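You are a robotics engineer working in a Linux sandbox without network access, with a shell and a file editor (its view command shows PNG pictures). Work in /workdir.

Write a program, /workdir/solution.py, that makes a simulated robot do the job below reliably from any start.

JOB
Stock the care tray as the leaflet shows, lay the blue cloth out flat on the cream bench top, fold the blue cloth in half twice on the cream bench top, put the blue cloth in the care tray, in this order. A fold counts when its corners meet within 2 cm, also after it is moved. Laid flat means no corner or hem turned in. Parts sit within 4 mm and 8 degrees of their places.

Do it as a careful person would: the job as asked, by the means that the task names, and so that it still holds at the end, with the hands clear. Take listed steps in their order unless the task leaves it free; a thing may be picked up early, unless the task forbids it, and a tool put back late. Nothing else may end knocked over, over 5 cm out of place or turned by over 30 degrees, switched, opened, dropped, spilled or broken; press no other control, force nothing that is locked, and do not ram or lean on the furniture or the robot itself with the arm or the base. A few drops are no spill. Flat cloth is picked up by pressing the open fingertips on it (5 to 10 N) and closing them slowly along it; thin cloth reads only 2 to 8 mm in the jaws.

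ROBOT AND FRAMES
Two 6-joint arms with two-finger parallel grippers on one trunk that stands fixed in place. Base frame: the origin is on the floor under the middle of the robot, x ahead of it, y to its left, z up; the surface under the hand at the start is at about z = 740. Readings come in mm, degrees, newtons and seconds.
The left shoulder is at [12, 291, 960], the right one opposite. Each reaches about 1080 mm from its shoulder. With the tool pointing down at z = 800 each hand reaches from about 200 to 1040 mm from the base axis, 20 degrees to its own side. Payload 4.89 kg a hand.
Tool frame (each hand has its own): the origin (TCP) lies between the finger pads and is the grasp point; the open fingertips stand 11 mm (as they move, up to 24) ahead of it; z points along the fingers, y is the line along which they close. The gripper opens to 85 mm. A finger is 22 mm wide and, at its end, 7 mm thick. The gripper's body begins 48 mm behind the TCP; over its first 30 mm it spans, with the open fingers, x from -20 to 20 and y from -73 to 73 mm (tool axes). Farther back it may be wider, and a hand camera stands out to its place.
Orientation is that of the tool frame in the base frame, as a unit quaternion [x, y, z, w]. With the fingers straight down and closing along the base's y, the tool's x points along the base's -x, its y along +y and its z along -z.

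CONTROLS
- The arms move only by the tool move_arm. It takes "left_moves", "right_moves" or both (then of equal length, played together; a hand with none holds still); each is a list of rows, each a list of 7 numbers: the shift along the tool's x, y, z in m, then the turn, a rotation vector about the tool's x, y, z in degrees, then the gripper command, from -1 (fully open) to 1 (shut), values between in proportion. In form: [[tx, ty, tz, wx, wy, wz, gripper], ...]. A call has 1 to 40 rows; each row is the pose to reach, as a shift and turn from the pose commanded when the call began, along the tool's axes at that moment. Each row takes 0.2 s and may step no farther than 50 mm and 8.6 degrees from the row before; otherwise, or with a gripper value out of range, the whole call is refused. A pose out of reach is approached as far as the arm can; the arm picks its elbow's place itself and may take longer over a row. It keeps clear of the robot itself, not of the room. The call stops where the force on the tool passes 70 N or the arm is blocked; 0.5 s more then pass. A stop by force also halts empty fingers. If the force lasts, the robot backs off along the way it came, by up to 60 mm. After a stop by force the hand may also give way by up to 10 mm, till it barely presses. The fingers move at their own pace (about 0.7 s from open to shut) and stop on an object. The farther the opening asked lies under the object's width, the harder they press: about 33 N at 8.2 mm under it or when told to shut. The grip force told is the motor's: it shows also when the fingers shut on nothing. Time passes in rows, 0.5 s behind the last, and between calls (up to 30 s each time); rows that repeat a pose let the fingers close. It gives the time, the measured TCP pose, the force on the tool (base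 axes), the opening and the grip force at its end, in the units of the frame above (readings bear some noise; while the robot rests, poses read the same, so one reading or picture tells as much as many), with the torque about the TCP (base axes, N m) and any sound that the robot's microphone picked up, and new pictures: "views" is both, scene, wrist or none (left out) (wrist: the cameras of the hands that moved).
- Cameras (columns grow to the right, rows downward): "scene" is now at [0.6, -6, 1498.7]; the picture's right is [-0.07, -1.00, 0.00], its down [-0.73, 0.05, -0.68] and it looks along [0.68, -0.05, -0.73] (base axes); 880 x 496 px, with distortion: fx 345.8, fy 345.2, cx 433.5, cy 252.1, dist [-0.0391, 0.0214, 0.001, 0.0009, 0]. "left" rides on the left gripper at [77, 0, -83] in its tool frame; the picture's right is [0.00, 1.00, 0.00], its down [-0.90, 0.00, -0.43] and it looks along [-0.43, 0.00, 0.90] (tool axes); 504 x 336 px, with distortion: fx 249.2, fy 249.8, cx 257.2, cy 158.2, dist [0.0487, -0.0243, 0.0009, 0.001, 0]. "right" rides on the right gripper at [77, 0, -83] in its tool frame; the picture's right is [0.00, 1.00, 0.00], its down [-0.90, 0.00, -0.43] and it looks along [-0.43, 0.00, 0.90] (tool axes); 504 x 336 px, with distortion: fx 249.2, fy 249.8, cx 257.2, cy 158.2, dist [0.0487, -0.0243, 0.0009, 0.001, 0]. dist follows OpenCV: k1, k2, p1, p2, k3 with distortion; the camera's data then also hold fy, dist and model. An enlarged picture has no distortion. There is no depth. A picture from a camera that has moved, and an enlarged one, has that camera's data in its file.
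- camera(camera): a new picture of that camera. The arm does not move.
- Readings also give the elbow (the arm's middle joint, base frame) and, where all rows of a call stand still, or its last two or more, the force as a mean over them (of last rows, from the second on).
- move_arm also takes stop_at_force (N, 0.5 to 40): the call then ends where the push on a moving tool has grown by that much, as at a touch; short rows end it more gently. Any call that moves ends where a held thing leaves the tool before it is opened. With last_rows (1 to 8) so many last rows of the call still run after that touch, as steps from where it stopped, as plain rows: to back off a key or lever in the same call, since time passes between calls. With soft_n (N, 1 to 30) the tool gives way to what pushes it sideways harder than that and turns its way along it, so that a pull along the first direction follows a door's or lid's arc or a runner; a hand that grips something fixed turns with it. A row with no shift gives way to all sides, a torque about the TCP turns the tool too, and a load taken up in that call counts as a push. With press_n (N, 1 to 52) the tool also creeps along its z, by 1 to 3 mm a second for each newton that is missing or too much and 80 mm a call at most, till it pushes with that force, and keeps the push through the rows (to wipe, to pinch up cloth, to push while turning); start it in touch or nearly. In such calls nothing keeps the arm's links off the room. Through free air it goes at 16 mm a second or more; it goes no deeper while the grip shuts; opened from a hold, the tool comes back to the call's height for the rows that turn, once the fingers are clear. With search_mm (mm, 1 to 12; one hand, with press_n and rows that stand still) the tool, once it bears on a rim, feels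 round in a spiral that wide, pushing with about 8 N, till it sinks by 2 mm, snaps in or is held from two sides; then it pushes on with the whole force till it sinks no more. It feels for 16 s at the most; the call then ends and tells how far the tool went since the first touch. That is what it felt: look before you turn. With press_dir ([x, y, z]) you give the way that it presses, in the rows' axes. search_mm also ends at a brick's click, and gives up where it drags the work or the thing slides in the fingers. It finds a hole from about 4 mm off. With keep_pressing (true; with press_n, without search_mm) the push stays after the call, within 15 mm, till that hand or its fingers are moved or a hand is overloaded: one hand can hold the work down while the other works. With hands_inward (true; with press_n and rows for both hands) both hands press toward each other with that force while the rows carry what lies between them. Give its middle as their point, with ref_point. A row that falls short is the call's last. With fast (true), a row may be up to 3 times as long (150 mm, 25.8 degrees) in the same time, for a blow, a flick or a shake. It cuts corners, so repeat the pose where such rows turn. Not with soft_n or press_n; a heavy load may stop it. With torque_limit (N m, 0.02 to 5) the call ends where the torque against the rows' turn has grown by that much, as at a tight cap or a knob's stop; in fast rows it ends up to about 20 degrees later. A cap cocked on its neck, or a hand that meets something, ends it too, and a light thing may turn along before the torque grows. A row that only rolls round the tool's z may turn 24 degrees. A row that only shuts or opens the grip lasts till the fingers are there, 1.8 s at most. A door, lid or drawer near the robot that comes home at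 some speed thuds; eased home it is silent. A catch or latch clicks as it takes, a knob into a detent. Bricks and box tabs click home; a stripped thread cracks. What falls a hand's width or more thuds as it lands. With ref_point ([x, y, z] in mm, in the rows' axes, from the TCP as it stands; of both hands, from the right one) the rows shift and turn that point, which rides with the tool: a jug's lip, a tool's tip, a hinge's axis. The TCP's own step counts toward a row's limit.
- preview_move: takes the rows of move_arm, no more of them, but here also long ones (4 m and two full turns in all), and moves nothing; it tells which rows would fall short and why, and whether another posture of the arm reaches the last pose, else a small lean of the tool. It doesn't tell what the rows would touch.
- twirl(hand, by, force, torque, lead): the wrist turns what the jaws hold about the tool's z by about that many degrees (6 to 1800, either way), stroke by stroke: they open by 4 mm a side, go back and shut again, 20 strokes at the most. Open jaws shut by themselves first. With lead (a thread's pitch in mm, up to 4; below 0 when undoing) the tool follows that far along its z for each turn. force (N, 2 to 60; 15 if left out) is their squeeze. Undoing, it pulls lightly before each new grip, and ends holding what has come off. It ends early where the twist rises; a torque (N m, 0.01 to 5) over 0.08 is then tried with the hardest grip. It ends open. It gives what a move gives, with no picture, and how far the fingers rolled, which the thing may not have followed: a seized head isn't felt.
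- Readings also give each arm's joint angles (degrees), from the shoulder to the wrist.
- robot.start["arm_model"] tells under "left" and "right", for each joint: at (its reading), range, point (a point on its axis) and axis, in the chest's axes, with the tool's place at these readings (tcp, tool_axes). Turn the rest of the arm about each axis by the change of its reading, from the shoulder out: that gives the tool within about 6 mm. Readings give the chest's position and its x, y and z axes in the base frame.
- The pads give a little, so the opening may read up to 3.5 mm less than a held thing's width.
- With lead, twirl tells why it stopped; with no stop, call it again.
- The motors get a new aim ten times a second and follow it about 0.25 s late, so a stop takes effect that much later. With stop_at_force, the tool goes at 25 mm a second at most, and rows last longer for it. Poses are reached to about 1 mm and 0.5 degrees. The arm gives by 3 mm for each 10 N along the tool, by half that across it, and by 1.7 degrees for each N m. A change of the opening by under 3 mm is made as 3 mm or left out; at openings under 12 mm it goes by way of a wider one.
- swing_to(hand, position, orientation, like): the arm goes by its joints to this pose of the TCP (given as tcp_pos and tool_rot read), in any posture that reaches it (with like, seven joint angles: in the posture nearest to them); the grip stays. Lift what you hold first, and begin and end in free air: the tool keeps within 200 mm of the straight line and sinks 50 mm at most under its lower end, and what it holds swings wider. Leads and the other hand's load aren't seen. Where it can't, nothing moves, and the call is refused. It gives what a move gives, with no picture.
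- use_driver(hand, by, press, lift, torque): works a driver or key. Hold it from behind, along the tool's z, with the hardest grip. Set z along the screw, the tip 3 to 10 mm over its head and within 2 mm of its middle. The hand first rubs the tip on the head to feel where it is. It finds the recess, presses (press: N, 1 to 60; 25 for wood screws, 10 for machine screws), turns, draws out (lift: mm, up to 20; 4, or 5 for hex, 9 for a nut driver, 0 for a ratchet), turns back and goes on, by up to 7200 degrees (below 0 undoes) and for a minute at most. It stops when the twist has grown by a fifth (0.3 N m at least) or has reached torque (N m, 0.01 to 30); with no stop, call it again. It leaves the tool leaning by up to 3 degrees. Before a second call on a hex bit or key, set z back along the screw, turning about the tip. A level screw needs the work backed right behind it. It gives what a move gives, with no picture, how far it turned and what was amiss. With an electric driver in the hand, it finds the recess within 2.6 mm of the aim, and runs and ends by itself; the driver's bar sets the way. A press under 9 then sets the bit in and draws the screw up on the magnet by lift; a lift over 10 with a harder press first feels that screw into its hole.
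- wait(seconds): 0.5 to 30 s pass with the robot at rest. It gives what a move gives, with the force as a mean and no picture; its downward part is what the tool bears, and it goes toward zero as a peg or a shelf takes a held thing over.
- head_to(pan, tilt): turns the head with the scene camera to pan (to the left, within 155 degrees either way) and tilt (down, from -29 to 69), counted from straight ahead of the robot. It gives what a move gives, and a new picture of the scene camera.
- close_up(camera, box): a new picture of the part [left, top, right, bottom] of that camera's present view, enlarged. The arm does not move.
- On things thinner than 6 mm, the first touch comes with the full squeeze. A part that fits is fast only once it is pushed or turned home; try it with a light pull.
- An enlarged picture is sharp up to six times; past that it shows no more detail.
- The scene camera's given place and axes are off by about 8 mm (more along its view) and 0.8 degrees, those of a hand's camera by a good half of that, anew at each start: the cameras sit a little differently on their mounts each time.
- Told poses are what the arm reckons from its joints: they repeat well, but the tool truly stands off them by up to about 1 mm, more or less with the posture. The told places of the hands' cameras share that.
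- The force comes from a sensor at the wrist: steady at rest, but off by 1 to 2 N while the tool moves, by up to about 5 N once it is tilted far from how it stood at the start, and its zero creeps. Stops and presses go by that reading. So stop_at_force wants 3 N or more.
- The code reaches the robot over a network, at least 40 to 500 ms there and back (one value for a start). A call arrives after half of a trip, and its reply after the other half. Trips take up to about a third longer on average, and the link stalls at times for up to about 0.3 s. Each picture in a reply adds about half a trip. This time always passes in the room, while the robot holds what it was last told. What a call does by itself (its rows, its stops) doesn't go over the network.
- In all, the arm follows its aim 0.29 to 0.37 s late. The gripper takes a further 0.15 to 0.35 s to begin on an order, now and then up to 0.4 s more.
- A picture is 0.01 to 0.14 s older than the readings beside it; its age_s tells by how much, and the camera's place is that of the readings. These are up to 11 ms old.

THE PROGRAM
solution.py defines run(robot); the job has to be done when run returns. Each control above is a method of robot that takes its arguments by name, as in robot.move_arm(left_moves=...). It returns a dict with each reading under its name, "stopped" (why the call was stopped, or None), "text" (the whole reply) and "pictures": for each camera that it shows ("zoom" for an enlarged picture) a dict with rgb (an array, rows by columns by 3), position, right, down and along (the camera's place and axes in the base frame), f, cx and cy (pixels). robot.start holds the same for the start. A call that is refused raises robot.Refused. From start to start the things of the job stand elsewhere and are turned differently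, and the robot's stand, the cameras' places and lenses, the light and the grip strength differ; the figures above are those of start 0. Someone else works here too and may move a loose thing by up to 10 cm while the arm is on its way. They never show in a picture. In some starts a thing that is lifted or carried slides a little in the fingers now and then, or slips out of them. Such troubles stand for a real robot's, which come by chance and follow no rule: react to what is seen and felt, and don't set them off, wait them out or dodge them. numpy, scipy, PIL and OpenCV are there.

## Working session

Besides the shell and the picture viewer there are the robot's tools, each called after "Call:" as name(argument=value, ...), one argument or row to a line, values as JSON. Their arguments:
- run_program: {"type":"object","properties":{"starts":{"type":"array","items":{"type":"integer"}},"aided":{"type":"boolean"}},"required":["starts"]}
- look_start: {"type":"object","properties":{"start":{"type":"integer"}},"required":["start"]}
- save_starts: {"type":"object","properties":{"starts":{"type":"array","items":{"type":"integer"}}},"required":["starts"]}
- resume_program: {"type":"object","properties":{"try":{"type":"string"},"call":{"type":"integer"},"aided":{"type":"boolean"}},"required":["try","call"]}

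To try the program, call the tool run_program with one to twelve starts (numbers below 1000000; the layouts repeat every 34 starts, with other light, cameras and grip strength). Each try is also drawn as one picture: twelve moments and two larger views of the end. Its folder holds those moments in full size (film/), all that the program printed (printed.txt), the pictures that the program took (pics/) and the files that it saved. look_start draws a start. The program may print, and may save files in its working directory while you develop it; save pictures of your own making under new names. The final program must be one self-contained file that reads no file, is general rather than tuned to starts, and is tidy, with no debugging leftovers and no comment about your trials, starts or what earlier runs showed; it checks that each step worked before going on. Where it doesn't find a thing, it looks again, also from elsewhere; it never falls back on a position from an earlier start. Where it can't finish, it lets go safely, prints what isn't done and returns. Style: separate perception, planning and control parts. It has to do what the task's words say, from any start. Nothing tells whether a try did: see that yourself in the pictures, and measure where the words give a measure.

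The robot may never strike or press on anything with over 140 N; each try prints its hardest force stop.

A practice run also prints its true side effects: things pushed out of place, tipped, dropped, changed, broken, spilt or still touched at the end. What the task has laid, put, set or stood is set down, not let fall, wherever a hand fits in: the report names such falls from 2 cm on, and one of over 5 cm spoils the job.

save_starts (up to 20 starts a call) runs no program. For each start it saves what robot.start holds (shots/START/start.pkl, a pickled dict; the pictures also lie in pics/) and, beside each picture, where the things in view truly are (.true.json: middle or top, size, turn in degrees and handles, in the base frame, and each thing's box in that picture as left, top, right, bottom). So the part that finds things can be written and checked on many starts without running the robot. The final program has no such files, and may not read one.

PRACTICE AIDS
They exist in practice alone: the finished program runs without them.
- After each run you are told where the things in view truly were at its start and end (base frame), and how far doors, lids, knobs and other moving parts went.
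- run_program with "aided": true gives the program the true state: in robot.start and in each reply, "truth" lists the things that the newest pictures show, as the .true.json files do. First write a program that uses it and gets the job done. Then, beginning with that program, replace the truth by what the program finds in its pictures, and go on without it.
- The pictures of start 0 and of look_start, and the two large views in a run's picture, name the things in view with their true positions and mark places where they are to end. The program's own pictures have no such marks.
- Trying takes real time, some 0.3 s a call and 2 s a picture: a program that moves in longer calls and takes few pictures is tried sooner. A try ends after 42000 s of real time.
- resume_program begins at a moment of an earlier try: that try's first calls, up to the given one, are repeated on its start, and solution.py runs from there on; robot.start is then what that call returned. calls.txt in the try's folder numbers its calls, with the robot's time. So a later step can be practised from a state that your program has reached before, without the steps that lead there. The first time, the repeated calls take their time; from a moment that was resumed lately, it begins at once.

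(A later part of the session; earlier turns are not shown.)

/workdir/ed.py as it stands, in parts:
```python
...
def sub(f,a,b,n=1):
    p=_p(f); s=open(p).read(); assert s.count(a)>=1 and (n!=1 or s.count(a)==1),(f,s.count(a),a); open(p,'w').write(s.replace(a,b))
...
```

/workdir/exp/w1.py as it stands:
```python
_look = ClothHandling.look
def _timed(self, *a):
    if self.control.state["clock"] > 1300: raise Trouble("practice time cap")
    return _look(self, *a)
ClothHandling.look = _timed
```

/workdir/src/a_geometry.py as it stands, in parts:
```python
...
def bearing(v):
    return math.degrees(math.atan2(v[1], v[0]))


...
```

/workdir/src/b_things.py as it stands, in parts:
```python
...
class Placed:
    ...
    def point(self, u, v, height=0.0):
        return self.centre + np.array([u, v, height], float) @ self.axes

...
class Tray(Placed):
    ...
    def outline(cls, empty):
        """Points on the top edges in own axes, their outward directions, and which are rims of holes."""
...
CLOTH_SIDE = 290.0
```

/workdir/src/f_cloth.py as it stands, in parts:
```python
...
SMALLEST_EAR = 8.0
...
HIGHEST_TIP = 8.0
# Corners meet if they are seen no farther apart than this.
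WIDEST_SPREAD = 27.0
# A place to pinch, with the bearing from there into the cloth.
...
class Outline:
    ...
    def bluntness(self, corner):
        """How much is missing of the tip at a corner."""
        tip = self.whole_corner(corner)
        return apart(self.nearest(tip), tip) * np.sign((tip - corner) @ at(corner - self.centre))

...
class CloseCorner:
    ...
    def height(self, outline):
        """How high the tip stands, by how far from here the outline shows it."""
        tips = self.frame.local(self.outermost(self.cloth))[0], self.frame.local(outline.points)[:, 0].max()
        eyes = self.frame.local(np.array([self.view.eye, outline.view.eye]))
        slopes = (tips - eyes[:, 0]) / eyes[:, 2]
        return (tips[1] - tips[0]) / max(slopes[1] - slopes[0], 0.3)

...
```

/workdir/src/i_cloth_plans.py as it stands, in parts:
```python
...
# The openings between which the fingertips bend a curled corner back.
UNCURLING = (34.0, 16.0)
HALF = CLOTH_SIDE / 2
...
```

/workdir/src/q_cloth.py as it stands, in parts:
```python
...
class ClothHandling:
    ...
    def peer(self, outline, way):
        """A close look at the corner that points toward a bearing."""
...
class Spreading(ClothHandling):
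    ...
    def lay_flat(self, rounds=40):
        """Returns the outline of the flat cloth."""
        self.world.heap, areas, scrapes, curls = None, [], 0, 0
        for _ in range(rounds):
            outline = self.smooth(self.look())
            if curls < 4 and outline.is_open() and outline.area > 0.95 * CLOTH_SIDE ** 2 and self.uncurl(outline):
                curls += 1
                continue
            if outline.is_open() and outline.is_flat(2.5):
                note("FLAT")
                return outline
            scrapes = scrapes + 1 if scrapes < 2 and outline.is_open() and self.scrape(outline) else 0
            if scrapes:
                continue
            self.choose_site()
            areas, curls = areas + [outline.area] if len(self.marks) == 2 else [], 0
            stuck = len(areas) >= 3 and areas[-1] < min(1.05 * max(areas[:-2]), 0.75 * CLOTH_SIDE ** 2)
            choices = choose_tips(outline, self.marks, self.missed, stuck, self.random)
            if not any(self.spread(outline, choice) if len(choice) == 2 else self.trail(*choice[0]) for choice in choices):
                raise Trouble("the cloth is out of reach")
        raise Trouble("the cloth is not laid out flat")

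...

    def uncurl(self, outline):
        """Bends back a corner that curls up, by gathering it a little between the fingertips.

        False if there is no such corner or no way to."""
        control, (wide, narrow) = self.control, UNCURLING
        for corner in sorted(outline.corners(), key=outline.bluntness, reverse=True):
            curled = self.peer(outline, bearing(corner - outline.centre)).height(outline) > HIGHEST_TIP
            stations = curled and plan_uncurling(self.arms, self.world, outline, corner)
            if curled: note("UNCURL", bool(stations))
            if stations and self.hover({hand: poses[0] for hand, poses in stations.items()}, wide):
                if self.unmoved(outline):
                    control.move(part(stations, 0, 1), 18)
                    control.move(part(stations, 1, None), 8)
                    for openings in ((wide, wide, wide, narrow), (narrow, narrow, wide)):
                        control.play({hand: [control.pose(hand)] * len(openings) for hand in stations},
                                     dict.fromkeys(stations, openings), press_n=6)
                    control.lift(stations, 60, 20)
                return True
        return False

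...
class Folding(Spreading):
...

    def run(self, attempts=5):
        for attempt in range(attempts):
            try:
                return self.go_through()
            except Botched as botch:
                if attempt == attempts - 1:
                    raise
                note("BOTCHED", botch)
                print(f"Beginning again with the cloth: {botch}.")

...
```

```bash
cd /workdir && cat src/j_fold_plans.py && cat pe.sh lg.sh && cat src/z_debug.py
```

```text
# The cloth is folded from the bench's front edge, where a hem that overhangs can be clasped by its two faces.
OVERHANG, EDGE_GAP, CLASP_INSET, PARTING = 16.0, 1.2, 14.0, 16.0
CLOSING = np.linspace(65.0, 0.0, 14)
# The way of a hem that is folded over: how far along and how high it is, as shares of its whole way, and the shares
# of the fingers' first and last tilt.
ARCH = ((0, 0, 1, 0), (0, 0.025, 1, 0), (0.12, 0.18, 0.6, 0), (0.3, 0.35, 0.2, 0),
        (0.5, 0.42, 0, 0.5), (0.75, 0.26, 0, 1), (0.94, 0.06, 0, 1), (1, 0, 0, 1))
# The way up with the folded cloth: how far in and how high the fingertips are, and the share of their first tilt.
ASCENT = ((0, 0, 1), (0, 7, 1), (25, 50, 0.6), (75, 115, 0.1))
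# Ways down into the tray: how far before the end and how high the fingertips are, and the share of their last tilt.
# The first draws the cloth over the tray's rim, which pulls all its layers taut; the second needs less room.
OVER_THE_RIM = ((215, 140, 2), (150, 90, 1.3), (100, 70, 1), (65, 50, 1), (35, 26, 1), (20, 15, 1), (0, 13, 1))
WITHIN_THE_RIM = ((136, 134, 0), (114, 112, 0.2), (76, 84, 0.7), (41, 50, 1), (27, 29, 1), (16, 14, 1), (0, 13, 1))
DESCENT = len(OVER_THE_RIM)
# The way of the opened fingers that brush a hem out of their grip: toward its edge, and up.
LEAVING = ((PARTING / 2, 0), (14, 6), (27, 9), (27, 60))

# How a hand clasps a hem: by how much its fingers point aside, on which side its camera is,
# and by how much its fingers point down.
Clasp = namedtuple("Clasp", "skew camera tilt")
# A frame that the fingertips pass, with its u toward the cloth; and how much of its first tilt and of its last one
# the hand has there, counted from upright.
Pass = namedtuple("Pass", "frame first last")
# The poses of the open hand on its way under the hem, of the hand while it shuts, of the hand with the cloth, and of
# the hand that has let go; or all these by hand.
Clasping = namedtuple("Clasping", "cost coming closing going leaving")


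def clasp_pose(frame, clasp, opening=0.0):
    """The fingertips on the frame's v, with their lowest edge at its height."""
    along, side = heading(frame.yaw + clasp.skew), clasp.camera * heading(frame.yaw + clasp.skew + 90)
    turn, aside = rotation(frame.axes[1] * clasp.tilt), math.sin(math.radians(clasp.skew))
    tip = frame.point(0, 10 * aside, (opening / 2 + 7) * abs(turn[2, 2]))
    return Pose(tip - turn @ (fingertip_lead(opening) * along + 11 * abs(aside) * frame.axes[0]),
                turn @ np.column_stack([side, cross(along, side), along]))


def under_hem(frame, clasp, opening, shift=(0, 0, 0)):
    """The open hand with its lower finger where it is in the clasp, or shifted from there in the frame's axes."""
    shut, upward = clasp_pose(frame, clasp), rotation(frame.axes[1] * clasp.tilt) @ UP
    return Pose(shut.p + shut.R[:, 2] * (fingertip_lead(0) - fingertip_lead(opening)) + upward * opening / 2 + shift @ frame.axes,
                shut.R)


def scooping(frame, clasp):
    """The open hand comes down before the hem, reaches under it, and raises it along its arc on the lower finger."""
    shifts = ((-28, 0, 20), (-24, 0, -20), (0, 0, -31), (0, 0, -20), (-7, 0, -7), (-7, 0, 1), (0, 0, 0))
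    return ([clasp_pose(Placed(frame.point(70, 0, 150), frame.yaw), clasp._replace(tilt=85))]
            + [under_hem(frame, clasp, CLOSING[0], shift) for shift in shifts])


def clasp_ways(arm, world, passes, last_tilts, leaving):
    """The ways for one hand to clasp the hem at the first pass and take it through the others."""
    ways = []
    for skew, camera in itertools.product(range(-50, 51, 10), (1, -1)):
        for tilt in (26, 33, 40, 46, 52):
            clasp = Clasp(skew, camera, tilt)
            coming, shut = scooping(passes[0].frame, clasp), clasp_pose(passes[0].frame, clasp)
            if (all(arm.slack(pose) > 3 for pose in coming + [shut]) and min(map(arm.own_gap, coming[2:4] + [shut])) > 4
                    and not world.shuns(coming[0]) and not world.shuns(shut)):
                break
        else:
            continue
        for rank, last in enumerate(last_tilts):
            going = [clasp_pose(each.frame, clasp._replace(tilt=90 + each.first * (tilt - 90) + each.last * (last - 90)))
                     for each in passes]
            gone = [clasp_pose(frame, clasp._replace(tilt=last), PARTING) for frame in leaving]
            if (all(arm.slack(pose) > 8 for pose in gone + going[1:])
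                    and all(world.clearance(arm.spheres(pose, PARTING)) > 4 for pose in gone + going[:0:-1])):
                closing = [under_hem(passes[0].frame, clasp, opening) for opening in CLOSING]
                ways.append(Clasping(0.03 * (tilt - 26) ** 2 + 0.04 * skew ** 2 + 5 * rank, coming, closing, going, gone))
                break
    return ways


def plan_clasping(arms, world, passes, last_tilts, way):
    """The best way for both hands to clasp a hem and take it through their passes, or None.

    way: 1 if the opened fingers are to brush the hem down along the last pass's u, -1 if against it."""
    ways = []
    for hand in HANDS:
        end = passes[hand][-1].frame
        leaving = [Placed(end.point(way * u, 0, height), end.yaw) for u, height in LEAVING]
        ways.append(clasp_ways(arms[hand], world, passes[hand], last_tilts, leaving))
    for pair in sorted(itertools.product(*ways), key=lambda pair: pair[0].cost + pair[1].cost):
        costs, coming, closing, going, gone = (dict(zip(HANDS, each)) for each in zip(*pair))
        spheres = [arms[hand].spheres(coming[hand][-1], CLOSING[0]) for hand in HANDS]
        if (gap_between(*spheres) > 12 and min(map(world.clearance, spheres)) > 3
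                and clear_way(arms, world, {hand: coming[hand] + going[hand] + gone[hand] for hand in HANDS})):
            return Clasping(sum(costs.values()), coming, closing, going, gone)
    return None


def clasp_places(bench, corners):
    """By hand: the frame of its clasp, and the near and the far corner of its side.

    corners: anticlockwise from the near left one."""
    return {hand: (Placed(bench.point(-EDGE_GAP, bench.local(near)[1] - side * CLASP_INSET, -2), bench.yaw), near, far)
            for hand, side, near, far in (("left", 1, corners[0], corners[3]), ("right", -1, corners[1], corners[2]))}


def plan_fold(arms, world, corners):
    """The best way to lay the near corners on the far ones, or None."""
    passes, yaw = {}, bearing(corners[3] - corners[2]) - 90
    for hand, (start, near, far) in clasp_places(world.bench, corners).items():
        depth, inset, _ = -start.local(near)
        way, turn = Placed(far, yaw).point(-depth - 3, inset, 9) - start.centre, wrap(yaw - start.yaw)
        passes[hand] = [Pass(Placed(start.centre + share * way + UP * height * norm(way), start.yaw + share * turn), first, last)
                        for share, height, first, last in ARCH]
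    return plan_clasping(arms, world, passes, (105, 90, 78), 1)


def plan_stowing(arms, world, corners):
    """The best way to lift the folded cloth by its near side and lay it into the compartment, or None."""
    places, tray = clasp_places(world.bench, corners), world.tray
    start = Placed(np.mean([frame.centre for frame, _, _ in places.values()], 0), world.bench.yaw)
    turns = sorted((wrap(tray.yaw + quarter - start.yaw) for quarter in (0, 90, 180, 270)), key=abs)[:3]
    for turn, descent, aside in itertools.product(turns, (OVER_THE_RIM, WITHIN_THE_RIM), (0, 9, -9, 18, -18)):
        end = Placed(Placed(tray.compartment(), start.yaw + turn).point(-46, aside), start.yaw + turn)
        first, last = start.point(95, 0, 2), end.point(descent[0][0], 0, -Tray.FLOOR)
        if tray.local(last)[0] > Tray.BLOCK_FROM:
            continue
        crossed = world.distance(np.linspace(first, last, 12) + UP * 120).min() < 70
        over = [(Placed(first + share * (last - first) + UP * (275 if crossed else 200), start.yaw + share * turn),
                 0, share * descent[0][2]) for share in np.linspace(0, 1, 2 + int(abs(turn) // 15))]
        up = [(Placed(start.point(u, 0, height), start.yaw), share, 0) for u, height, share in ASCENT]
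        down = [(Placed(end.point(u, 0, height), end.yaw), 0, share) for u, height, share in descent]
        passes = {hand: [Pass(Placed(frame.point(*start.local(places[hand][0].centre)), frame.yaw), *tilts)
                         for frame, *tilts in up + over + down] for hand in HANDS}
        plan = plan_clasping(arms, world, passes, (78, 90, 100), -1)
        if plan:
            return plan._replace(cost=plan.cost + abs(aside) + 0.3 * abs(turn) + 60 * (descent is WITHIN_THE_RIM))
    return None


def lane_corners(bench, across, width, length):
    return np.array([bench.point(u - OVERHANG, across + side * width / 2)
                     for u, side in ((0, 1), (0, -1), (length, -1), (length, 1))])


def plan_lanes(arms, world, near, width, length, planner):
    """Places along the front edge where a cloth of this size can overhang for the planner's move, the best first."""
    bench, lanes = world.bench, []
    present, tray = bench.local(near)[1], bench.local(world.tray.centre)[1]
    for across in tray + np.sign(present - tray) * np.arange(0, 700, 12):
        corners = lane_corners(bench, across, width, length)
        margin = things_margin(world, np.linspace(corners, np.roll(corners, 1, 0), 8)).min()
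        if len(lanes) == 4 or margin > 150 or bench.inset(corners[2:]).min() < 5:
            break
        plan = margin > 14 and planner(arms, world, corners)
        if plan:
            lanes.append((plan.cost + 0.6 * max(40 - margin, 0), across))
    return [across for _, across in sorted(lanes)]


def pin_ways(arm, points, turns):
    """Costs and poses for shut fingertips that go through the points while they turn with the cloth."""
    ways, far = [], int(np.argmax([apart(point, arm.base) for point in points]))
    for aside, pitch in itertools.product((0, 45, -45, 90, -90), (0, 10, 20, 30)):
        yaw = bearing(points[far] - arm.base) + aside - turns[far]
        poses = [air_pose(arm, point, tool_axes(yaw + turn, pitch), 12) for point, turn in zip(points, turns)]
        if all(poses):
            ways.append((max(strain(arm, pose) for pose in poses) + abs(lean_of(poses[-1]) - lean_of(poses[0])), poses))
    return ways


def plan_pinning(arms, world, tracks, turns):
    """The cost and the stations for two fingertips that follow one of the pairs of tracks, each given with its cost."""
    options = []
    for cost, pair in tracks:
        for order in (pair, pair[::-1]):
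            ways = [pin_ways(arms[hand], points, turns) for hand, points in zip(HANDS, order)]
            options += [(cost + left[0] + right[0], {"left": left[1], "right": right[1]})
                        for left, right in itertools.product(*ways)]
    return cheapest(arms, world, options)


def pin_places(corners):
    axes = Placed(corners[0], bearing(corners[0] - corners[1]) - 90).axes
    return corners + ((39, -20, 0), (39, 20, 0), (-21, 21, 0), (-21, -21, 0)) @ axes


def plan_shift(arms, world, corners, across):
    """A pinning that slides and turns the cloth till its first side lies along the front edge, or None."""
    hem = Placed((corners[0] + corners[1]) / 2, bearing(corners[0] - corners[1]) - 90)
    first, turn = Placed(corners.mean(0), hem.yaw), wrap(world.bench.yaw - hem.yaw)
    way = Placed(world.bench.point(12, across), world.bench.yaw).point(*hem.local(first.centre)) - first.centre
    shares, shape = np.linspace(0, 1, 2 + int(abs(turn) // 10)), first.local(corners)
    away = unit(at(first.centre - world.tray.centre))
    for detour in (0, 25, 50, 80):
        frames = [Placed(first.centre + share * way + away * detour * math.sin(math.pi * share), first.yaw + share * turn)
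                  for share in shares]
        for frame in frames[1:-1]:
            frame.centre += world.bench.axes[0] * max(0, 6 - world.bench.local(frame.centre + shape @ frame.axes)[:, 0].min())
        if all(things_margin(world, frame.centre + shape @ frame.axes).min() > 12 for frame in frames[1:-1]):
            break
    tracks = [[frame.point(*pin) for frame in frames] for pin in first.local(pin_places(corners))]
    pushed = max(way @ first.axes[0], 0)
    return plan_pinning(arms, world, ((2 * abs(turn) + 2 * pushed, tracks[:2]), (20 + 10 * (turn < 0), tracks[1::2]),
                                      (20 + 10 * (turn > 0), tracks[::2])), shares * turn)


def plan_pull(arms, world, corners, overhang=OVERHANG):
    """A pinning that pulls the first side straight out over the front edge, or None."""
    inward, pulls = world.bench.axes[0], world.bench.local(corners[:2])[:, 0] + overhang + 2.5
    pins = pin_places(corners)[:2] + (overhang - OVERHANG) * inward
    return plan_pinning(arms, world, [(0, [[pin, pin - pull * inward] for pin, pull in zip(pins, pulls)])], (0, 0))


def plan_draw_back(arms, world, corners, length):
    """A pinning that draws the cloth away from the front edge by its far side, or None."""
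    tracks = [[pin, pin + length * world.bench.axes[0]] for pin in pin_places(corners)[2:]]
    return plan_pinning(arms, world, [(0, tracks)], (0, 0))
#!/bin/bash
W=90 ./lg.sh "$1" 'PEER|UNCURL|FLAT|BOTCH|DONE|NOWAY|SHORT|MEET|SCRAPE|LOST|Error' | sed -E 's/^([0-9]+) #[0-9]+ (FLAT|DONE)/\2@\1/; s/^[0-9]+ #[0-9]+ //; s/PEER0 \(([0-9]) ([-0-9]+)\) /c\1:\2>/; s/PEER([123]) \(([0-9]+) ([0-9]+)\) /P\1:\2,\3>/; s/SCRAPE.*/SCRAPE/; s/BOTCHED.{20}(.{0,14}).*/BOTCH \1/; s/ +$//' | paste -sd' ' | sed 's/== /\n/g'
#!/bin/bash
# usage: lg.sh RUN PATTERN [NLINES]  : filtered logs
cd /workdir; for d in runs/$1; do echo "== ${d#runs/}"; grep -E "$2" $d/log.txt | grep -v "^ *File\|STOP stopped in row .* the force on the tool ch" | sed -E 's/\.0*([], )])/\1/g; s/(worktop|wood|beeswax|touch-up) //; s/^ +//' | cut -c1-${W:-130} | tail -${3:-100}; done


import traceback, pickle, time
_LOG = open("log.txt", "w")
_C = []
def _fmt(a):
    if isinstance(a, (float, np.floating)): return "%.2f" % a if abs(a) < 10 else "%.1f" % a
    if isinstance(a, np.ndarray): return np.array2string(a, precision=1, suppress_small=True, separator=",", max_line_width=300).replace(" ", "").replace("\n", "")
    if isinstance(a, (tuple, list)): return "(" + " ".join(_fmt(x) for x in a) + ")"
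    return str(a)
def note(*a):
    print("%5.0f" % (_C[0].state["clock"] if _C else 0), "#%d" % _N[0], *map(_fmt, a), file=_LOG, flush=True)
_N = [0]
_call = Control.call
def _logged(self, control, **k):
    if not _C: _C.append(self)
    r = _call(self, control, **k); _N[0] += 1
    if r.get("stopped"): note("   STOP", r["stopped"][:150])
    if "sound" in r.get("text", "") or "thud" in r.get("text", ""): note("   SOUND", [l for l in r["text"].split("\n") if "sound" in l or "thud" in l])
    for t in r.get("truth") or []:
        if "centre" in t and "yaw" in t and (t["name"] == "care tray" or any(t["name"] == k.name for k in LEAFLET_ORDER)):
            h = next((h for h in HANDS if self.loads[h] and self.loads[h].kind.name == t["name"]), None)
            old = _T.get(t["name"]); now = (np.array(t["centre"], float), t["yaw"], h and yaw_of(self.pose(h).R), _N[0]); _T[t["name"]] = now
            if old is None: continue
            if h or old[2] is not None:
                hh = h or _H[0]; _H[0] = hh
                if "touch" not in t["name"]: 
                    d = wrap(now[1] - old[1] - ((yaw_of(self.pose(hh).R) - old[2]) if old[2] is not None else 0))
                    if abs(d) > 1.6: note("ROLL", t["name"], "grip" if old[2] is None else "carry" if h else "seat", d)
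            elif norm(now[0] - old[0]) > 1.5 or abs(wrap(now[1] - old[1])) > 1.5: note("BUMP", t["name"], "since", old[3], now[0] - old[0], wrap(now[1] - old[1]))
    return r
_T, _H = {}, [None]
Control.call = _logged
_play = Control.play
def _played(self, paths, openings=None, **o):
    r = _play(self, paths, openings, **o)
    if "meet the other arm" in self.state["text"]:
        for tag, P in (("now", {h: self.pose(h) for h in HANDS}), ("goal", {h: paths[h][-1] if h in paths else self.pose(h) for h in HANDS})):
            A, B = [self.arms[h].spheres(P[h], self.opening(h)) for h in HANDS]
            D = np.linalg.norm(A[:, None, :3] - B[None, :, :3], axis=2) - A[:, 3:] - B[:, 3]
            note("   MEET", tag, [(round(D.flat[i]), *map(int, np.unravel_index(i, D.shape))) for i in np.argsort(D, axis=None)[:3]], [(P[h].p.round(), P[h].R[:, 2], round(yaw_of(P[h].R))) for h in HANDS], [self.state[h + "_joint angles"] for h in HANDS])
    if r == "fell short": note("   SHORT", {h: _fmt(self.pose(h).p - p[-1].p) for h, p in paths.items()}, [l for l in self.state["text"].split("\n") if not l.startswith(("left_", "right_", "chest", "head", "clock"))])
    return r
Control.play = _played
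_travel = Control.travel
def _travelled(self, hand, goal, *a, **k):
    r = _travel(self, hand, goal, *a, **k)
    if r == "no clear way": note("   NOWAY", hand, self.pose(hand).p, goal.p)
    return r
Control.travel = _travelled
def truth(name):
    for t in _C[0].state.get("truth") or []:
        if t["name"] == name and "centre" in t: return t
_S = [0]
def cloth_truth():
    t = truth("blue cloth")
    if not t: return None
    return t
def show(outline, views):
    _S[0] += 1
    plan = Plan.around(outline.centre, 240, BENCH_Z + 2, 1.0)
    im = np.full(plan.points.shape, np.nan)
    for v in views: im = np.where(np.isnan(im), v.colours(plan.points), im)
    im = np.ascontiguousarray((np.nan_to_num(im) * 1.3).clip(0, 255)[::-1, ::-1, ::-1].astype(np.uint8))
    px = lambda p: (int(479 - plan.cell(p)[1]), int(479 - plan.cell(p)[0]))
    for t in outline.tips:
        cv2.line(im, px(t.point), px(t.point + heading(t.inward) * 16), (0, 255, 255), 1)
        cv2.putText(im, "%d/%d" % (t.angle, t.squareness * 10), px(t.point - heading(t.inward) * 12), 0, 0.5, (0, 0, 0), 1)
    t = cloth_truth(); txt = "%d #%d" % (_S[0], _N[0])
    if t:
        for i, c in enumerate(t["own_corners"]): cv2.circle(im, px(c), 4, (0, 0, 255), 2 if c[2] < 747 else 1)
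        txt += " " + str(t.get("lies_open", ""))
        note("TRUE", t.get("lies_open"), np.array(t["own_corners"]))
    if outline.area > 0.78 * 290 ** 2:
        C = outline.corners()
        note("FACT", outline.area / 290 ** 2, t and t["lies_open"], "sides", np.array(side_lengths(C)).round(), "skew", apart(*C[::2]) - apart(*C[1::2]), "blunt", np.array([outline.bluntness(c) for c in C]).round())
    cv2.putText(im, txt, (4, 26), 0, 0.9, (0, 0, 200), 2)
    cv2.imwrite("cl_%02d.png" % _S[0], im)
    pickle.dump((outline, t), open("cl_%02d.pkl" % _S[0], "wb")) if False else np.save("cl_%02d.npy" % _S[0], outline.points)
def hang(): pass
def own():
    t = truth("blue cloth"); return np.array(t["own_corners"], float) if t else None
def drawn(before, firsts):
    if before is None: return
    _C[0].look("left"); now = own()
    if now is None: return
    f = Placed((firsts["left"].p + firsts["right"].p) / 2, bearing(firsts["left"].p - firsts["right"].p) - 90)
    note("drawn", f.local(before)[:, :2].round(), "du", (f.local(now) - f.local(before))[:, 0].round())
def hung():
    c = _C[0]
    if c.state.get("truth") is None: return
    m = (c.pose("left").p + c.pose("right").p) / 2; c.look_closely("scene", m - UP * 70, 170)
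    if own() is not None: note("PIC", _N[0], "hang", Placed(m, bearing(c.pose("left").p - m) - 90).local(own()).round())
def report(tag, frame, outline):
    C = own(); Q, miss = outline.quadrangle(); K = outline.corners(); k = int(np.argmax([(Q[i] + Q[(i + 1) % 4]) @ frame.axes[0] for i in range(4)]))
    sil = ("sil", np.roll(side_lengths(Q), -k).round(), np.roll(side_lengths(K), -k).round(), miss.max())
    if C is None: return note("GAP", tag, *sil)
    L = frame.local(C); D = np.linalg.norm(C[:, None] - C[None], axis=2)
    pairs = sorted((D[i, j], i, j) for i in range(4) for j in range(i))
    if pairs[2][0] > 100:
        out = []
        for d, i, j in sorted(pairs[:2], key=lambda p: -L[p[1], 1]):
            lo, hi = sorted((i, j), key=lambda k: C[k, 2]); out.append((round(d), (L[hi] - L[lo]).round()))
        note("GAP", tag, out, *sil)
    else:
        o = np.argsort(C[:, 2], kind="stable"); note("GAP", tag, round(D.max()), o, (L[o] - L[o[0]])[1:].round(), *sil)
    pickle.dump((tag, frame.centre, frame.yaw, outline.points, C), open("gap_%02d.pkl" % _S[0], "wb"))
def save_cal(robot, control, survey):
    w, st = control.world, robot.start
    pickle.dump((control.mounts, survey.references, [(t.centre, t.yaw) for t in (w.bench, w.tray, w.leaflet)],
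                 {"arm_model": st["arm_model"], "chest position": st["chest position"], "pictures": {"scene": {"position": st["pictures"]["scene"]["position"]}}}, bool(w.stocked)), open("cal.pkl", "wb"))
def bl(fresh=False):
    if _C[0].state.get("truth") is None: return None
    if fresh: _C[0].look("left")
    o = own(); return None if o is None else _C[0].world.bench.local(o).round()
_PK = [0]
def report_peer(f, o, v, corner):
    _PK[0] += 1; C = own(); k = f.steps_done; c = CloseCorner(v, f.survey.reference(v), corner); t = None
    pickle.dump((k, corner.centre, corner.yaw, C, f.survey.reference(v), v.rgb.astype(np.uint8), {a: b for a, b in vars(v).items() if a not in ("rgb", "unhidden", "told")}), open("peer_%02d.pkl" % _PK[0], "wb"))
    if C is not None:
        i = np.argsort(np.linalg.norm(C - corner.centre, axis=1)); C = C[i[:(1, 2, 4, 4)[k]]]; D = C[:, None] - C[None]
        t = (int(i[0]), round(C[0, 2] - 740)) if k == 0 else (round(np.linalg.norm(D[..., :2], axis=2).max()), round(np.linalg.norm(D, axis=2).max()))
    note("PEER%d" % k, t, round(c.spread() if k else c.height(o)), "FALLBACK" if v is o.view else "")
```

```bash
cd /workdir && python3 - <<'E'
from ed import *
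sub('src/f_cloth.py','WIDEST_SPREAD = 27.0','WIDEST_SPREAD = 18.0')
sub('src/i_cloth_plans.py','UNCURLING = (34.0, 16.0)','UNCURLING = (34.0, 13.0)')
sub('src/q_cloth.py','def run(self, attempts=5):','def run(self, attempts=8):')
sub('src/j_fold_plans.py','point(-depth - 3, inset, 9)','point(-depth - 1.5, inset, 9)')
sub('src/q_cloth.py','outline.area > 0.95 * CLOTH_SIDE ** 2 and self.uncurl(outline):','outline.area > 0.95 * CLOTH_SIDE ** 2 and self.uncurl(outline, scrapes):')
sub('src/q_cloth.py','''    def uncurl(self, outline):
        """Bends back a corner that curls up, by gathering it a little between the fingertips.
''','''    def uncurl(self, outline, scraped):
        """Bends back a corner that curls up, or is still creased after scraping, by gathering it between the fingertips.
''')
sub('src/q_cloth.py','''            curled = self.peer(outline, bearing(corner - outline.centre)).height(outline) > HIGHEST_TIP
''','''            curled = (scraped and SMALLEST_EAR <= outline.bluntness(corner) < 2 * SMALLEST_EAR
                      or self.peer(outline, bearing(corner - outline.centre)).height(outline) > HIGHEST_TIP)
''')
E
cat ed.py | head -20; sed -i 's/> 1300/> 1700/' exp/w1.py; ./mk.sh w1; grep -n "WIDEST_SPREAD =\|UNCURLING =\|attempts=" src/*.py
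```

```text
def _p(f): return f if f.endswith('.py') else '/workdir/src/'+f+'.py'
def sub(f,a,b,n=1):
    p=_p(f); s=open(p).read(); assert s.count(a)>=1 and (n!=1 or s.count(a)==1),(f,s.count(a),a); open(p,'w').write(s.replace(a,b))
def cut(f,a,b,new):
    p=_p(f); s=open(p).read(); i=s.index(a); j=s.index(b,i) if b else len(s); open(p,'w').write(s[:i]+new+s[j:])
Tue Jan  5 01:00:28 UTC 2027
src/f_cloth.py:28:WIDEST_SPREAD = 18.0
src/i_cloth_plans.py:5:UNCURLING = (34.0, 13.0)
src/q_cloth.py:353:    def run(self, attempts=8):
```

Call:
run_program(
  starts=[121,122,123,124,125,126,127,128,129,130,131,132],
  aided=true,
)

```text
start 121: the program ran to its end; ended at 876 s after 462 calls; force stops 0; side effects: none; picture: runs/096_start121/film.png
truly, at the start (base frame, mm): care tray middle [635.0, -97.0, 760.0], turned -97.0 degrees; worktop oil bottle middle [857.0, -147.0, 793.0], turned -96.0 degrees; wood soap bottle middle [631.0, -427.0, 789.0], turned 51.0 degrees; beeswax jar middle [868.0, -320.0, 766.0], turned 155.0 degrees; touch-up stick middle [764.0, -294.0, 775.0], turned 87.0 degrees; touch-up pen middle [815.0, -71.0, 776.0], turned -60.0 degrees; blue cloth middle [754.0, 250.0, 758.0], its own corners [[743.0, 372.0, 741.0], [746.0, 266.0, 741.0], [828.0, 121.0, 741.0], [688.0, 266.0, 747.0]], 21% lying open; cream bench top top [880.0, 50.0, 740.0], turned -90.0 degrees; care tray top [641.0, -52.0, 746.0], turned -97.0 degrees
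truly, at the end (base frame, mm): care tray middle [635.0, -97.0, 760.0], turned -97.0 degrees; worktop oil bottle middle [698.0, -212.0, 799.0], turned -99.0 degrees; wood soap bottle middle [647.0, -205.0, 795.0], turned -97.0 degrees; beeswax jar middle [591.0, -198.0, 772.0], turned -96.0 degrees; touch-up stick middle [539.0, -164.0, 781.0], turned 48.0 degrees; touch-up pen middle [532.0, -216.0, 782.0], turned -40.0 degrees; blue cloth middle [637.0, -52.0, 749.0], its own corners [[559.0, -113.0, 749.0], [559.0, -114.0, 748.0], [561.0, -113.0, 753.0], [560.0, -112.0, 750.0]], 26% lying open; cream bench top top [880.0, 50.0, 740.0], turned -90.0 degrees; care tray top [641.0, -52.0, 746.0], turned -97.0 degrees
Done: the tray is stocked, and the cloth lies folded in it.

start 122: the program ran to its end; ended at 818 s after 445 calls; force stops 0; side effects: none; picture: runs/096_start122/film.png
truly, at the start (base frame, mm): care tray middle [668.0, -93.0, 760.0], turned -86.0 degrees; worktop oil bottle middle [775.0, -347.0, 793.0], turned 77.0 degrees; wood soap bottle middle [661.0, -421.0, 789.0], turned -62.0 degrees; beeswax jar middle [866.0, -207.0, 766.0], turned -35.0 degrees; touch-up stick middle [926.0, -28.0, 775.0], turned 29.0 degrees; touch-up pen middle [842.0, -16.0, 776.0], turned -116.0 degrees; blue cloth middle [706.0, 282.0, 758.0], its own corners [[662.0, 395.0, 742.0], [666.0, 292.0, 741.0], [807.0, 206.0, 741.0], [695.0, 300.0, 788.0]], 20% lying open; cream bench top top [880.0, 100.0, 740.0], turned -90.0 degrees; care tray top [664.0, -47.0, 746.0], turned -86.0 degrees
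truly, at the end (base frame, mm): care tray middle [668.0, -93.0, 760.0], turned -86.0 degrees; worktop oil bottle middle [752.0, -192.0, 799.0], turned -86.0 degrees; wood soap bottle middle [700.0, -196.0, 795.0], turned -87.0 degrees; beeswax jar middle [644.0, -199.0, 772.0], turned -86.0 degrees; touch-up stick middle [586.0, -178.0, 781.0], turned 17.0 degrees; touch-up pen middle [589.0, -229.0, 782.0], turned -95.0 degrees; blue cloth middle [656.0, -45.0, 749.0], its own corners [[596.0, -124.0, 752.0], [593.0, -123.0, 748.0], [594.0, -125.0, 747.0], [595.0, -120.0, 754.0]], 26% lying open; cream bench top top [880.0, 100.0, 740.0], turned -90.0 degrees; care tray top [664.0, -47.0, 746.0], turned -86.0 degrees
Done: the tray is stocked, and the cloth lies folded in it.

start 123: the program ran to its end; ended at 1054 s after 578 calls; force stops 0; side effects: none; picture: runs/096_start123/film.png
truly, at the start (base frame, mm): care tray middle [719.0, -208.0, 760.0], turned -88.0 degrees; worktop oil bottle middle [918.0, -223.0, 793.0], turned 65.0 degrees; wood soap bottle middle [923.0, -364.0, 789.0], turned 163.0 degrees; beeswax jar middle [881.0, -543.0, 766.0], turned -172.0 degrees; touch-up stick middle [947.0, -435.0, 775.0], turned -14.0 degrees; touch-up pen middle [878.0, -42.0, 776.0], turned -128.0 degrees; blue cloth middle [733.0, 95.0, 757.0], its own corners [[714.0, 196.0, 741.0], [712.0, 107.0, 741.0], [818.0, -15.0, 741.0], [658.0, 106.0, 741.0]], 27% lying open; cream bench top top [980.0, -50.0, 740.0], turned -90.0 degrees; care tray top [717.0, -162.0, 746.0], turned -88.0 degrees
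truly, at the end (base frame, mm): care tray middle [719.0, -208.0, 760.0], turned -88.0 degrees; worktop oil bottle middle [802.0, -310.0, 799.0], turned -88.0 degrees; wood soap bottle middle [749.0, -313.0, 795.0], turned -87.0 degrees; beeswax jar middle [693.0, -315.0, 772.0], turned -87.0 degrees; touch-up stick middle [635.0, -291.0, 781.0], turned -34.0 degrees; touch-up pen middle [638.0, -342.0, 782.0], turned -95.0 degrees; blue cloth middle [709.0, -158.0, 749.0], its own corners [[648.0, -241.0, 747.0], [644.0, -227.0, 751.0], [644.0, -231.0, 748.0], [645.0, -233.0, 753.0]], 26% lying open; cream bench top top [980.0, -50.0, 740.0], turned -90.0 degrees; care tray top [717.0, -162.0, 746.0], turned -88.0 degrees
Done: the tray is stocked, and the cloth lies folded in it.

start 124: the program ran to its end; ended at 856 s after 502 calls; force stops 0; side effects: none; picture: runs/096_start124/film.png
truly, at the start (base frame, mm): care tray middle [620.0, -55.0, 760.0], turned -92.0 degrees; worktop oil bottle middle [656.0, -374.0, 793.0], turned -167.0 degrees; wood soap bottle middle [616.0, -313.0, 789.0], turned -157.0 degrees; beeswax jar middle [785.0, -132.0, 766.0], turned 170.0 degrees; touch-up stick middle [877.0, -283.0, 775.0], turned 53.0 degrees; touch-up pen middle [837.0, 94.0, 776.0], turned -124.0 degrees; blue cloth middle [666.0, 302.0, 759.0], its own corners [[624.0, 400.0, 741.0], [667.0, 316.0, 742.0], [777.0, 214.0, 741.0], [610.0, 310.0, 741.0]], 24% lying open; cream bench top top [880.0, 100.0, 740.0], turned -90.0 degrees; care tray top [621.0, -9.0, 746.0], turned -92.0 degrees
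truly, at the end (base frame, mm): care tray middle [620.0, -55.0, 760.0], turned -92.0 degrees; worktop oil bottle middle [694.0, -162.0, 799.0], turned -91.0 degrees; wood soap bottle middle [642.0, -160.0, 795.0], turned -91.0 degrees; beeswax jar middle [585.0, -159.0, 772.0], turned -92.0 degrees; touch-up stick middle [530.0, -131.0, 781.0], turned 23.0 degrees; touch-up pen middle [528.0, -182.0, 782.0], turned 145.0 degrees; blue cloth middle [618.0, 1.0, 750.0], its own corners [[550.0, -78.0, 753.0], [549.0, -64.0, 749.0], [548.0, -69.0, 749.0], [554.0, -70.0, 752.0]], 26% lying open; cream bench top top [880.0, 100.0, 740.0], turned -90.0 degrees; care tray top [621.0, -9.0, 746.0], turned -92.0 degrees
Done: the tray is stocked, and the cloth lies folded in it.

start 125: the program ran to its end; ended at 1732 s after 1001 calls; force stops 0; side effects: none; picture: runs/096_start125/film.png
truly, at the start (base frame, mm): care tray middle [715.0, -145.0, 760.0], turned -91.0 degrees; worktop oil bottle middle [835.0, -386.0, 793.0], turned 118.0 degrees; wood soap bottle middle [723.0, -399.0, 789.0], turned -140.0 degrees; beeswax jar middle [670.0, -497.0, 766.0], turned 68.0 degrees; touch-up stick middle [594.0, -420.0, 775.0], turned -148.0 degrees; touch-up pen middle [968.0, -9.0, 776.0], turned -101.0 degrees; blue cloth middle [733.0, 216.0, 757.0], its own corners [[729.0, 344.0, 741.0], [713.0, 223.0, 741.0], [794.0, 100.0, 741.0], [685.0, 229.0, 755.0]], 19% lying open; cream bench top top [930.0, 0.0, 740.0], turned -90.0 degrees; care tray top [715.0, -99.0, 746.0], turned -91.0 degrees
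truly, at the end (base frame, mm): care tray middle [715.0, -145.0, 760.0], turned -91.0 degrees; worktop oil bottle middle [792.0, -250.0, 799.0], turned -94.0 degrees; wood soap bottle middle [739.0, -251.0, 795.0], turned -90.0 degrees; beeswax jar middle [682.0, -249.0, 772.0], turned -91.0 degrees; touch-up stick middle [626.0, -222.0, 781.0], turned -167.0 degrees; touch-up pen middle [625.0, -276.0, 782.0], turned 129.0 degrees; blue cloth middle [682.0, 238.0, 749.0], its own corners [[591.0, 135.0, 744.0], [666.0, 330.0, 743.0], [752.0, 391.0, 744.0], [691.0, 253.0, 744.0]], 36% lying open; cream bench top top [930.0, 0.0, 740.0], turned -90.0 degrees; care tray top [715.0, -99.0, 746.0], turned -91.0 degrees
Beginning again with the cloth: it does not lie folded in the tray.
Stopped: practice time cap. Not done: lay the cloth out flat; fold it in half; fold it in half again; put it in the tray.

start 126: the program ran to its end; ended at 764 s after 463 calls; force stops 0; side effects: none; picture: runs/096_start126/film.png
truly, at the start (base frame, mm): care tray middle [663.0, -136.0, 760.0], turned -90.0 degrees; worktop oil bottle middle [873.0, -234.0, 793.0], turned -29.0 degrees; wood soap bottle middle [587.0, -331.0, 789.0], turned 114.0 degrees; beeswax jar middle [851.0, -425.0, 766.0], turned -123.0 degrees; touch-up stick middle [835.0, -55.0, 775.0], turned 113.0 degrees; touch-up pen middle [831.0, -166.0, 776.0], turned -87.0 degrees; blue cloth middle [761.0, 163.0, 756.0], its own corners [[725.0, 276.0, 741.0], [708.0, 180.0, 743.0], [853.0, 53.0, 741.0], [749.0, 198.0, 769.0]], 23% lying open; cream bench top top [880.0, 0.0, 740.0], turned -90.0 degrees; care tray top [663.0, -90.0, 746.0], turned -90.0 degrees
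truly, at the end (base frame, mm): care tray middle [663.0, -136.0, 760.0], turned -90.0 degrees; worktop oil bottle middle [741.0, -240.0, 799.0], turned -88.0 degrees; wood soap bottle middle [689.0, -240.0, 795.0], turned -89.0 degrees; beeswax jar middle [633.0, -241.0, 772.0], turned -90.0 degrees; touch-up stick middle [577.0, -215.0, 781.0], turned 63.0 degrees; touch-up pen middle [576.0, -268.0, 782.0], turned -57.0 degrees; blue cloth middle [660.0, -89.0, 749.0], its own corners [[592.0, -161.0, 751.0], [595.0, -161.0, 748.0], [592.0, -164.0, 747.0], [600.0, -164.0, 747.0]], 26% lying open; cream bench top top [880.0, 0.0, 740.0], turned -90.0 degrees; care tray top [663.0, -90.0, 746.0], turned -90.0 degrees
Done: the tray is stocked, and the cloth lies folded in it.

start 127: the program ran to its end; ended at 1101 s after 659 calls; force stops 0; side effects: none; picture: runs/096_start127/film.png
truly, at the start (base frame, mm): care tray middle [720.0, -109.0, 760.0], turned -96.0 degrees; worktop oil bottle middle [812.0, -433.0, 793.0], turned 65.0 degrees; wood soap bottle middle [628.0, -344.0, 789.0], turned -40.0 degrees; beeswax jar middle [700.0, -380.0, 766.0], turned 13.0 degrees; touch-up stick middle [955.0, -417.0, 775.0], turned -41.0 degrees; touch-up pen middle [875.0, -9.0, 776.0], turned -100.0 degrees; blue cloth middle [812.0, 202.0, 759.0], its own corners [[803.0, 323.0, 743.0], [824.0, 218.0, 741.0], [907.0, 104.0, 741.0], [772.0, 250.0, 758.0]], 21% lying open; cream bench top top [930.0, 50.0, 740.0], turned -90.0 degrees; care tray top [725.0, -64.0, 746.0], turned -96.0 degrees
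truly, at the end (base frame, mm): care tray middle [720.0, -109.0, 760.0], turned -96.0 degrees; worktop oil bottle middle [788.0, -222.0, 799.0], turned -95.0 degrees; wood soap bottle middle [735.0, -216.0, 795.0], turned -97.0 degrees; beeswax jar middle [679.0, -211.0, 772.0], turned -95.0 degrees; touch-up stick middle [626.0, -180.0, 781.0], turned -60.0 degrees; touch-up pen middle [620.0, -232.0, 782.0], turned 162.0 degrees; blue cloth middle [719.0, -66.0, 749.0], its own corners [[639.0, -124.0, 752.0], [641.0, -123.0, 747.0], [643.0, -127.0, 754.0], [648.0, -131.0, 749.0]], 27% lying open; cream bench top top [930.0, 50.0, 740.0], turned -90.0 degrees; care tray top [725.0, -64.0, 746.0], turned -96.0 degrees
Done: the tray is stocked, and the cloth lies folded in it.

start 128: the program ran to its end; ended at 1068 s after 660 calls; force stops 0; side effects: none; picture: runs/096_start128/film.png
truly, at the start (base frame, mm): care tray middle [655.0, -142.0, 760.0], turned -89.0 degrees; worktop oil bottle middle [637.0, -401.0, 793.0], turned 92.0 degrees; wood soap bottle middle [529.0, -492.0, 789.0], turned -57.0 degrees; beeswax jar middle [710.0, -388.0, 766.0], turned -57.0 degrees; touch-up stick middle [946.0, -110.0, 775.0], turned -5.0 degrees; touch-up pen middle [870.0, -127.0, 776.0], turned -105.0 degrees; blue cloth middle [697.0, 176.0, 758.0], its own corners [[627.0, 282.0, 741.0], [682.0, 181.0, 741.0], [822.0, 133.0, 741.0], [633.0, 143.0, 741.0]], 26% lying open; cream bench top top [880.0, 0.0, 740.0], turned -90.0 degrees; care tray top [654.0, -96.0, 746.0], turned -89.0 degrees
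truly, at the end (base frame, mm): care tray middle [655.0, -142.0, 760.0], turned -89.0 degrees; worktop oil bottle middle [735.0, -245.0, 799.0], turned -86.0 degrees; wood soap bottle middle [684.0, -246.0, 795.0], turned -88.0 degrees; beeswax jar middle [625.0, -248.0, 772.0], turned -88.0 degrees; touch-up stick middle [569.0, -223.0, 781.0], turned -35.0 degrees; touch-up pen middle [571.0, -274.0, 782.0], turned -75.0 degrees; blue cloth middle [647.0, -91.0, 749.0], its own corners [[581.0, -164.0, 752.0], [581.0, -159.0, 753.0], [583.0, -170.0, 755.0], [579.0, -163.0, 752.0]], 26% lying open; cream bench top top [880.0, 0.0, 740.0], turned -90.0 degrees; care tray top [654.0, -96.0, 746.0], turned -89.0 degrees
Done: the tray is stocked, and the cloth lies folded in it.

start 129: the program ran to its end; ended at 1713 s after 894 calls; force stops 0; side effects: none; picture: runs/096_start129/film.png
truly, at the start (base frame, mm): care tray middle [670.0, -28.0, 760.0], turned 94.0 degrees; worktop oil bottle middle [865.0, -66.0, 793.0], turned 150.0 degrees; wood soap bottle middle [703.0, -324.0, 789.0], turned -4.0 degrees; beeswax jar middle [881.0, -274.0, 766.0], turned -159.0 degrees; touch-up stick middle [840.0, -147.0, 775.0], turned 13.0 degrees; touch-up pen middle [826.0, 17.0, 776.0], turned -126.0 degrees; blue cloth middle [782.0, 367.0, 759.0], its own corners [[778.0, 469.0, 741.0], [751.0, 388.0, 741.0], [838.0, 284.0, 745.0], [754.0, 409.0, 750.0]], 17% lying open; cream bench top top [930.0, 150.0, 740.0], turned -90.0 degrees; care tray top [674.0, -74.0, 746.0], turned 94.0 degrees
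truly, at the end (base frame, mm): care tray middle [670.0, -28.0, 760.0], turned 94.0 degrees; worktop oil bottle middle [583.0, 72.0, 799.0], turned 95.0 degrees; wood soap bottle middle [636.0, 75.0, 795.0], turned 95.0 degrees; beeswax jar middle [694.0, 81.0, 772.0], turned 97.0 degrees; touch-up stick middle [750.0, 59.0, 781.0], turned -17.0 degrees; touch-up pen middle [746.0, 111.0, 782.0], turned -106.0 degrees; blue cloth middle [685.0, 300.0, 742.0], its own corners [[548.0, 460.0, 744.0], [553.0, 189.0, 762.0], [818.0, 147.0, 748.0], [832.0, 425.0, 754.0]], 96% lying open; cream bench top top [930.0, 150.0, 740.0], turned -90.0 degrees; care tray top [674.0, -73.0, 746.0], turned 94.0 degrees
Beginning again with the cloth: the corners of the first fold do not meet.
Stopped: practice time cap. Not done: lay the cloth out flat; fold it in half; fold it in half again; put it in the tray.

start 130: the program ran to its end; ended at 763 s after 497 calls; force stops 0; side effects: none; picture: runs/096_start130/film.png
truly, at the start (base frame, mm): care tray middle [705.0, -130.0, 760.0], turned -98.0 degrees; worktop oil bottle middle [932.0, -103.0, 793.0], turned -146.0 degrees; wood soap bottle middle [662.0, -366.0, 789.0], turned 14.0 degrees; beeswax jar middle [900.0, -301.0, 766.0], turned -61.0 degrees; touch-up stick middle [748.0, -340.0, 775.0], turned -153.0 degrees; touch-up pen middle [968.0, -14.0, 776.0], turned -108.0 degrees; blue cloth middle [724.0, 268.0, 756.0], its own corners [[712.0, 379.0, 741.0], [693.0, 291.0, 741.0], [819.0, 159.0, 741.0], [637.0, 283.0, 741.0]], 30% lying open; cream bench top top [930.0, 50.0, 740.0], turned -90.0 degrees; care tray top [711.0, -84.0, 746.0], turned -98.0 degrees
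truly, at the end (base frame, mm): care tray middle [705.0, -130.0, 760.0], turned -98.0 degrees; worktop oil bottle middle [767.0, -245.0, 799.0], turned -97.0 degrees; wood soap bottle middle [715.0, -237.0, 795.0], turned -98.0 degrees; beeswax jar middle [660.0, -229.0, 772.0], turned -98.0 degrees; touch-up stick middle [607.0, -195.0, 781.0], turned 165.0 degrees; touch-up pen middle [600.0, -248.0, 782.0], turned 122.0 degrees; blue cloth middle [705.0, -83.0, 749.0], its own corners [[627.0, -138.0, 747.0], [627.0, -134.0, 755.0], [630.0, -148.0, 755.0], [624.0, -137.0, 750.0]], 26% lying open; cream bench top top [930.0, 50.0, 740.0], turned -90.0 degrees; care tray top [711.0, -84.0, 746.0], turned -98.0 degrees
Done: the tray is stocked, and the cloth lies folded in it.

start 131: the program ran to its end; ended at 767 s after 470 calls; force stops 0; side effects: none; picture: runs/096_start131/film.png
truly, at the start (base frame, mm): care tray middle [678.0, -56.0, 760.0], turned -87.0 degrees; worktop oil bottle middle [907.0, -111.0, 793.0], turned -150.0 degrees; wood soap bottle middle [769.0, -424.0, 789.0], turned 149.0 degrees; beeswax jar middle [581.0, -305.0, 766.0], turned -81.0 degrees; touch-up stick middle [737.0, -323.0, 775.0], turned 48.0 degrees; touch-up pen middle [898.0, 64.0, 776.0], turned -84.0 degrees; blue cloth middle [705.0, 289.0, 759.0], its own corners [[702.0, 409.0, 741.0], [715.0, 309.0, 741.0], [779.0, 179.0, 741.0], [685.0, 313.0, 772.0]], 20% lying open; cream bench top top [880.0, 100.0, 740.0], turned -90.0 degrees; care tray top [676.0, -10.0, 746.0], turned -87.0 degrees
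truly, at the end (base frame, mm): care tray middle [678.0, -56.0, 760.0], turned -87.0 degrees; worktop oil bottle middle [762.0, -158.0, 799.0], turned -86.0 degrees; wood soap bottle middle [709.0, -159.0, 795.0], turned -87.0 degrees; beeswax jar middle [652.0, -164.0, 772.0], turned -87.0 degrees; touch-up stick middle [595.0, -140.0, 781.0], turned 17.0 degrees; touch-up pen middle [598.0, -192.0, 782.0], turned -174.0 degrees; blue cloth middle [673.0, -9.0, 749.0], its own corners [[609.0, -87.0, 752.0], [610.0, -79.0, 749.0], [607.0, -83.0, 747.0], [608.0, -77.0, 759.0]], 26% lying open; cream bench top top [880.0, 100.0, 740.0], turned -90.0 degrees; care tray top [676.0, -10.0, 746.0], turned -87.0 degrees
Done: the tray is stocked, and the cloth lies folded in it.

start 132: the program ran to its end; ended at 1725 s after 973 calls; force stops 0; side effects: none; picture: runs/096_start132/film.png
truly, at the start (base frame, mm): care tray middle [624.0, -238.0, 760.0], turned -90.0 degrees; worktop oil bottle middle [542.0, -503.0, 793.0], turned 25.0 degrees; wood soap bottle middle [891.0, -323.0, 789.0], turned -55.0 degrees; beeswax jar middle [835.0, -494.0, 766.0], turned 117.0 degrees; touch-up stick middle [870.0, -175.0, 775.0], turned 151.0 degrees; touch-up pen middle [829.0, -209.0, 776.0], turned -69.0 degrees; blue cloth middle [683.0, 48.0, 758.0], its own corners [[638.0, 159.0, 741.0], [642.0, 65.0, 751.0], [795.0, -35.0, 741.0], [617.0, 35.0, 741.0]], 25% lying open; cream bench top top [880.0, -100.0, 740.0], turned -90.0 degrees; care tray top [623.0, -192.0, 746.0], turned -90.0 degrees
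truly, at the end (base frame, mm): care tray middle [624.0, -238.0, 760.0], turned -90.0 degrees; worktop oil bottle middle [702.0, -342.0, 799.0], turned -89.0 degrees; wood soap bottle middle [650.0, -344.0, 795.0], turned -89.0 degrees; beeswax jar middle [593.0, -343.0, 772.0], turned -90.0 degrees; touch-up stick middle [538.0, -318.0, 781.0], turned 111.0 degrees; touch-up pen middle [539.0, -369.0, 782.0], turned -38.0 degrees; blue cloth middle [674.0, 140.0, 741.0], its own corners [[530.0, -15.0, 747.0], [528.0, 277.0, 741.0], [789.0, 274.0, 760.0], [827.0, 0.0, 741.0]], 97% lying open; cream bench top top [880.0, -100.0, 740.0], turned -90.0 degrees; care tray top [623.0, -192.0, 746.0], turned -90.0 degrees
Stopped: practice time cap. Not done: lay the cloth out flat; fold it in half; fold it in half again; put it in the tray.
```

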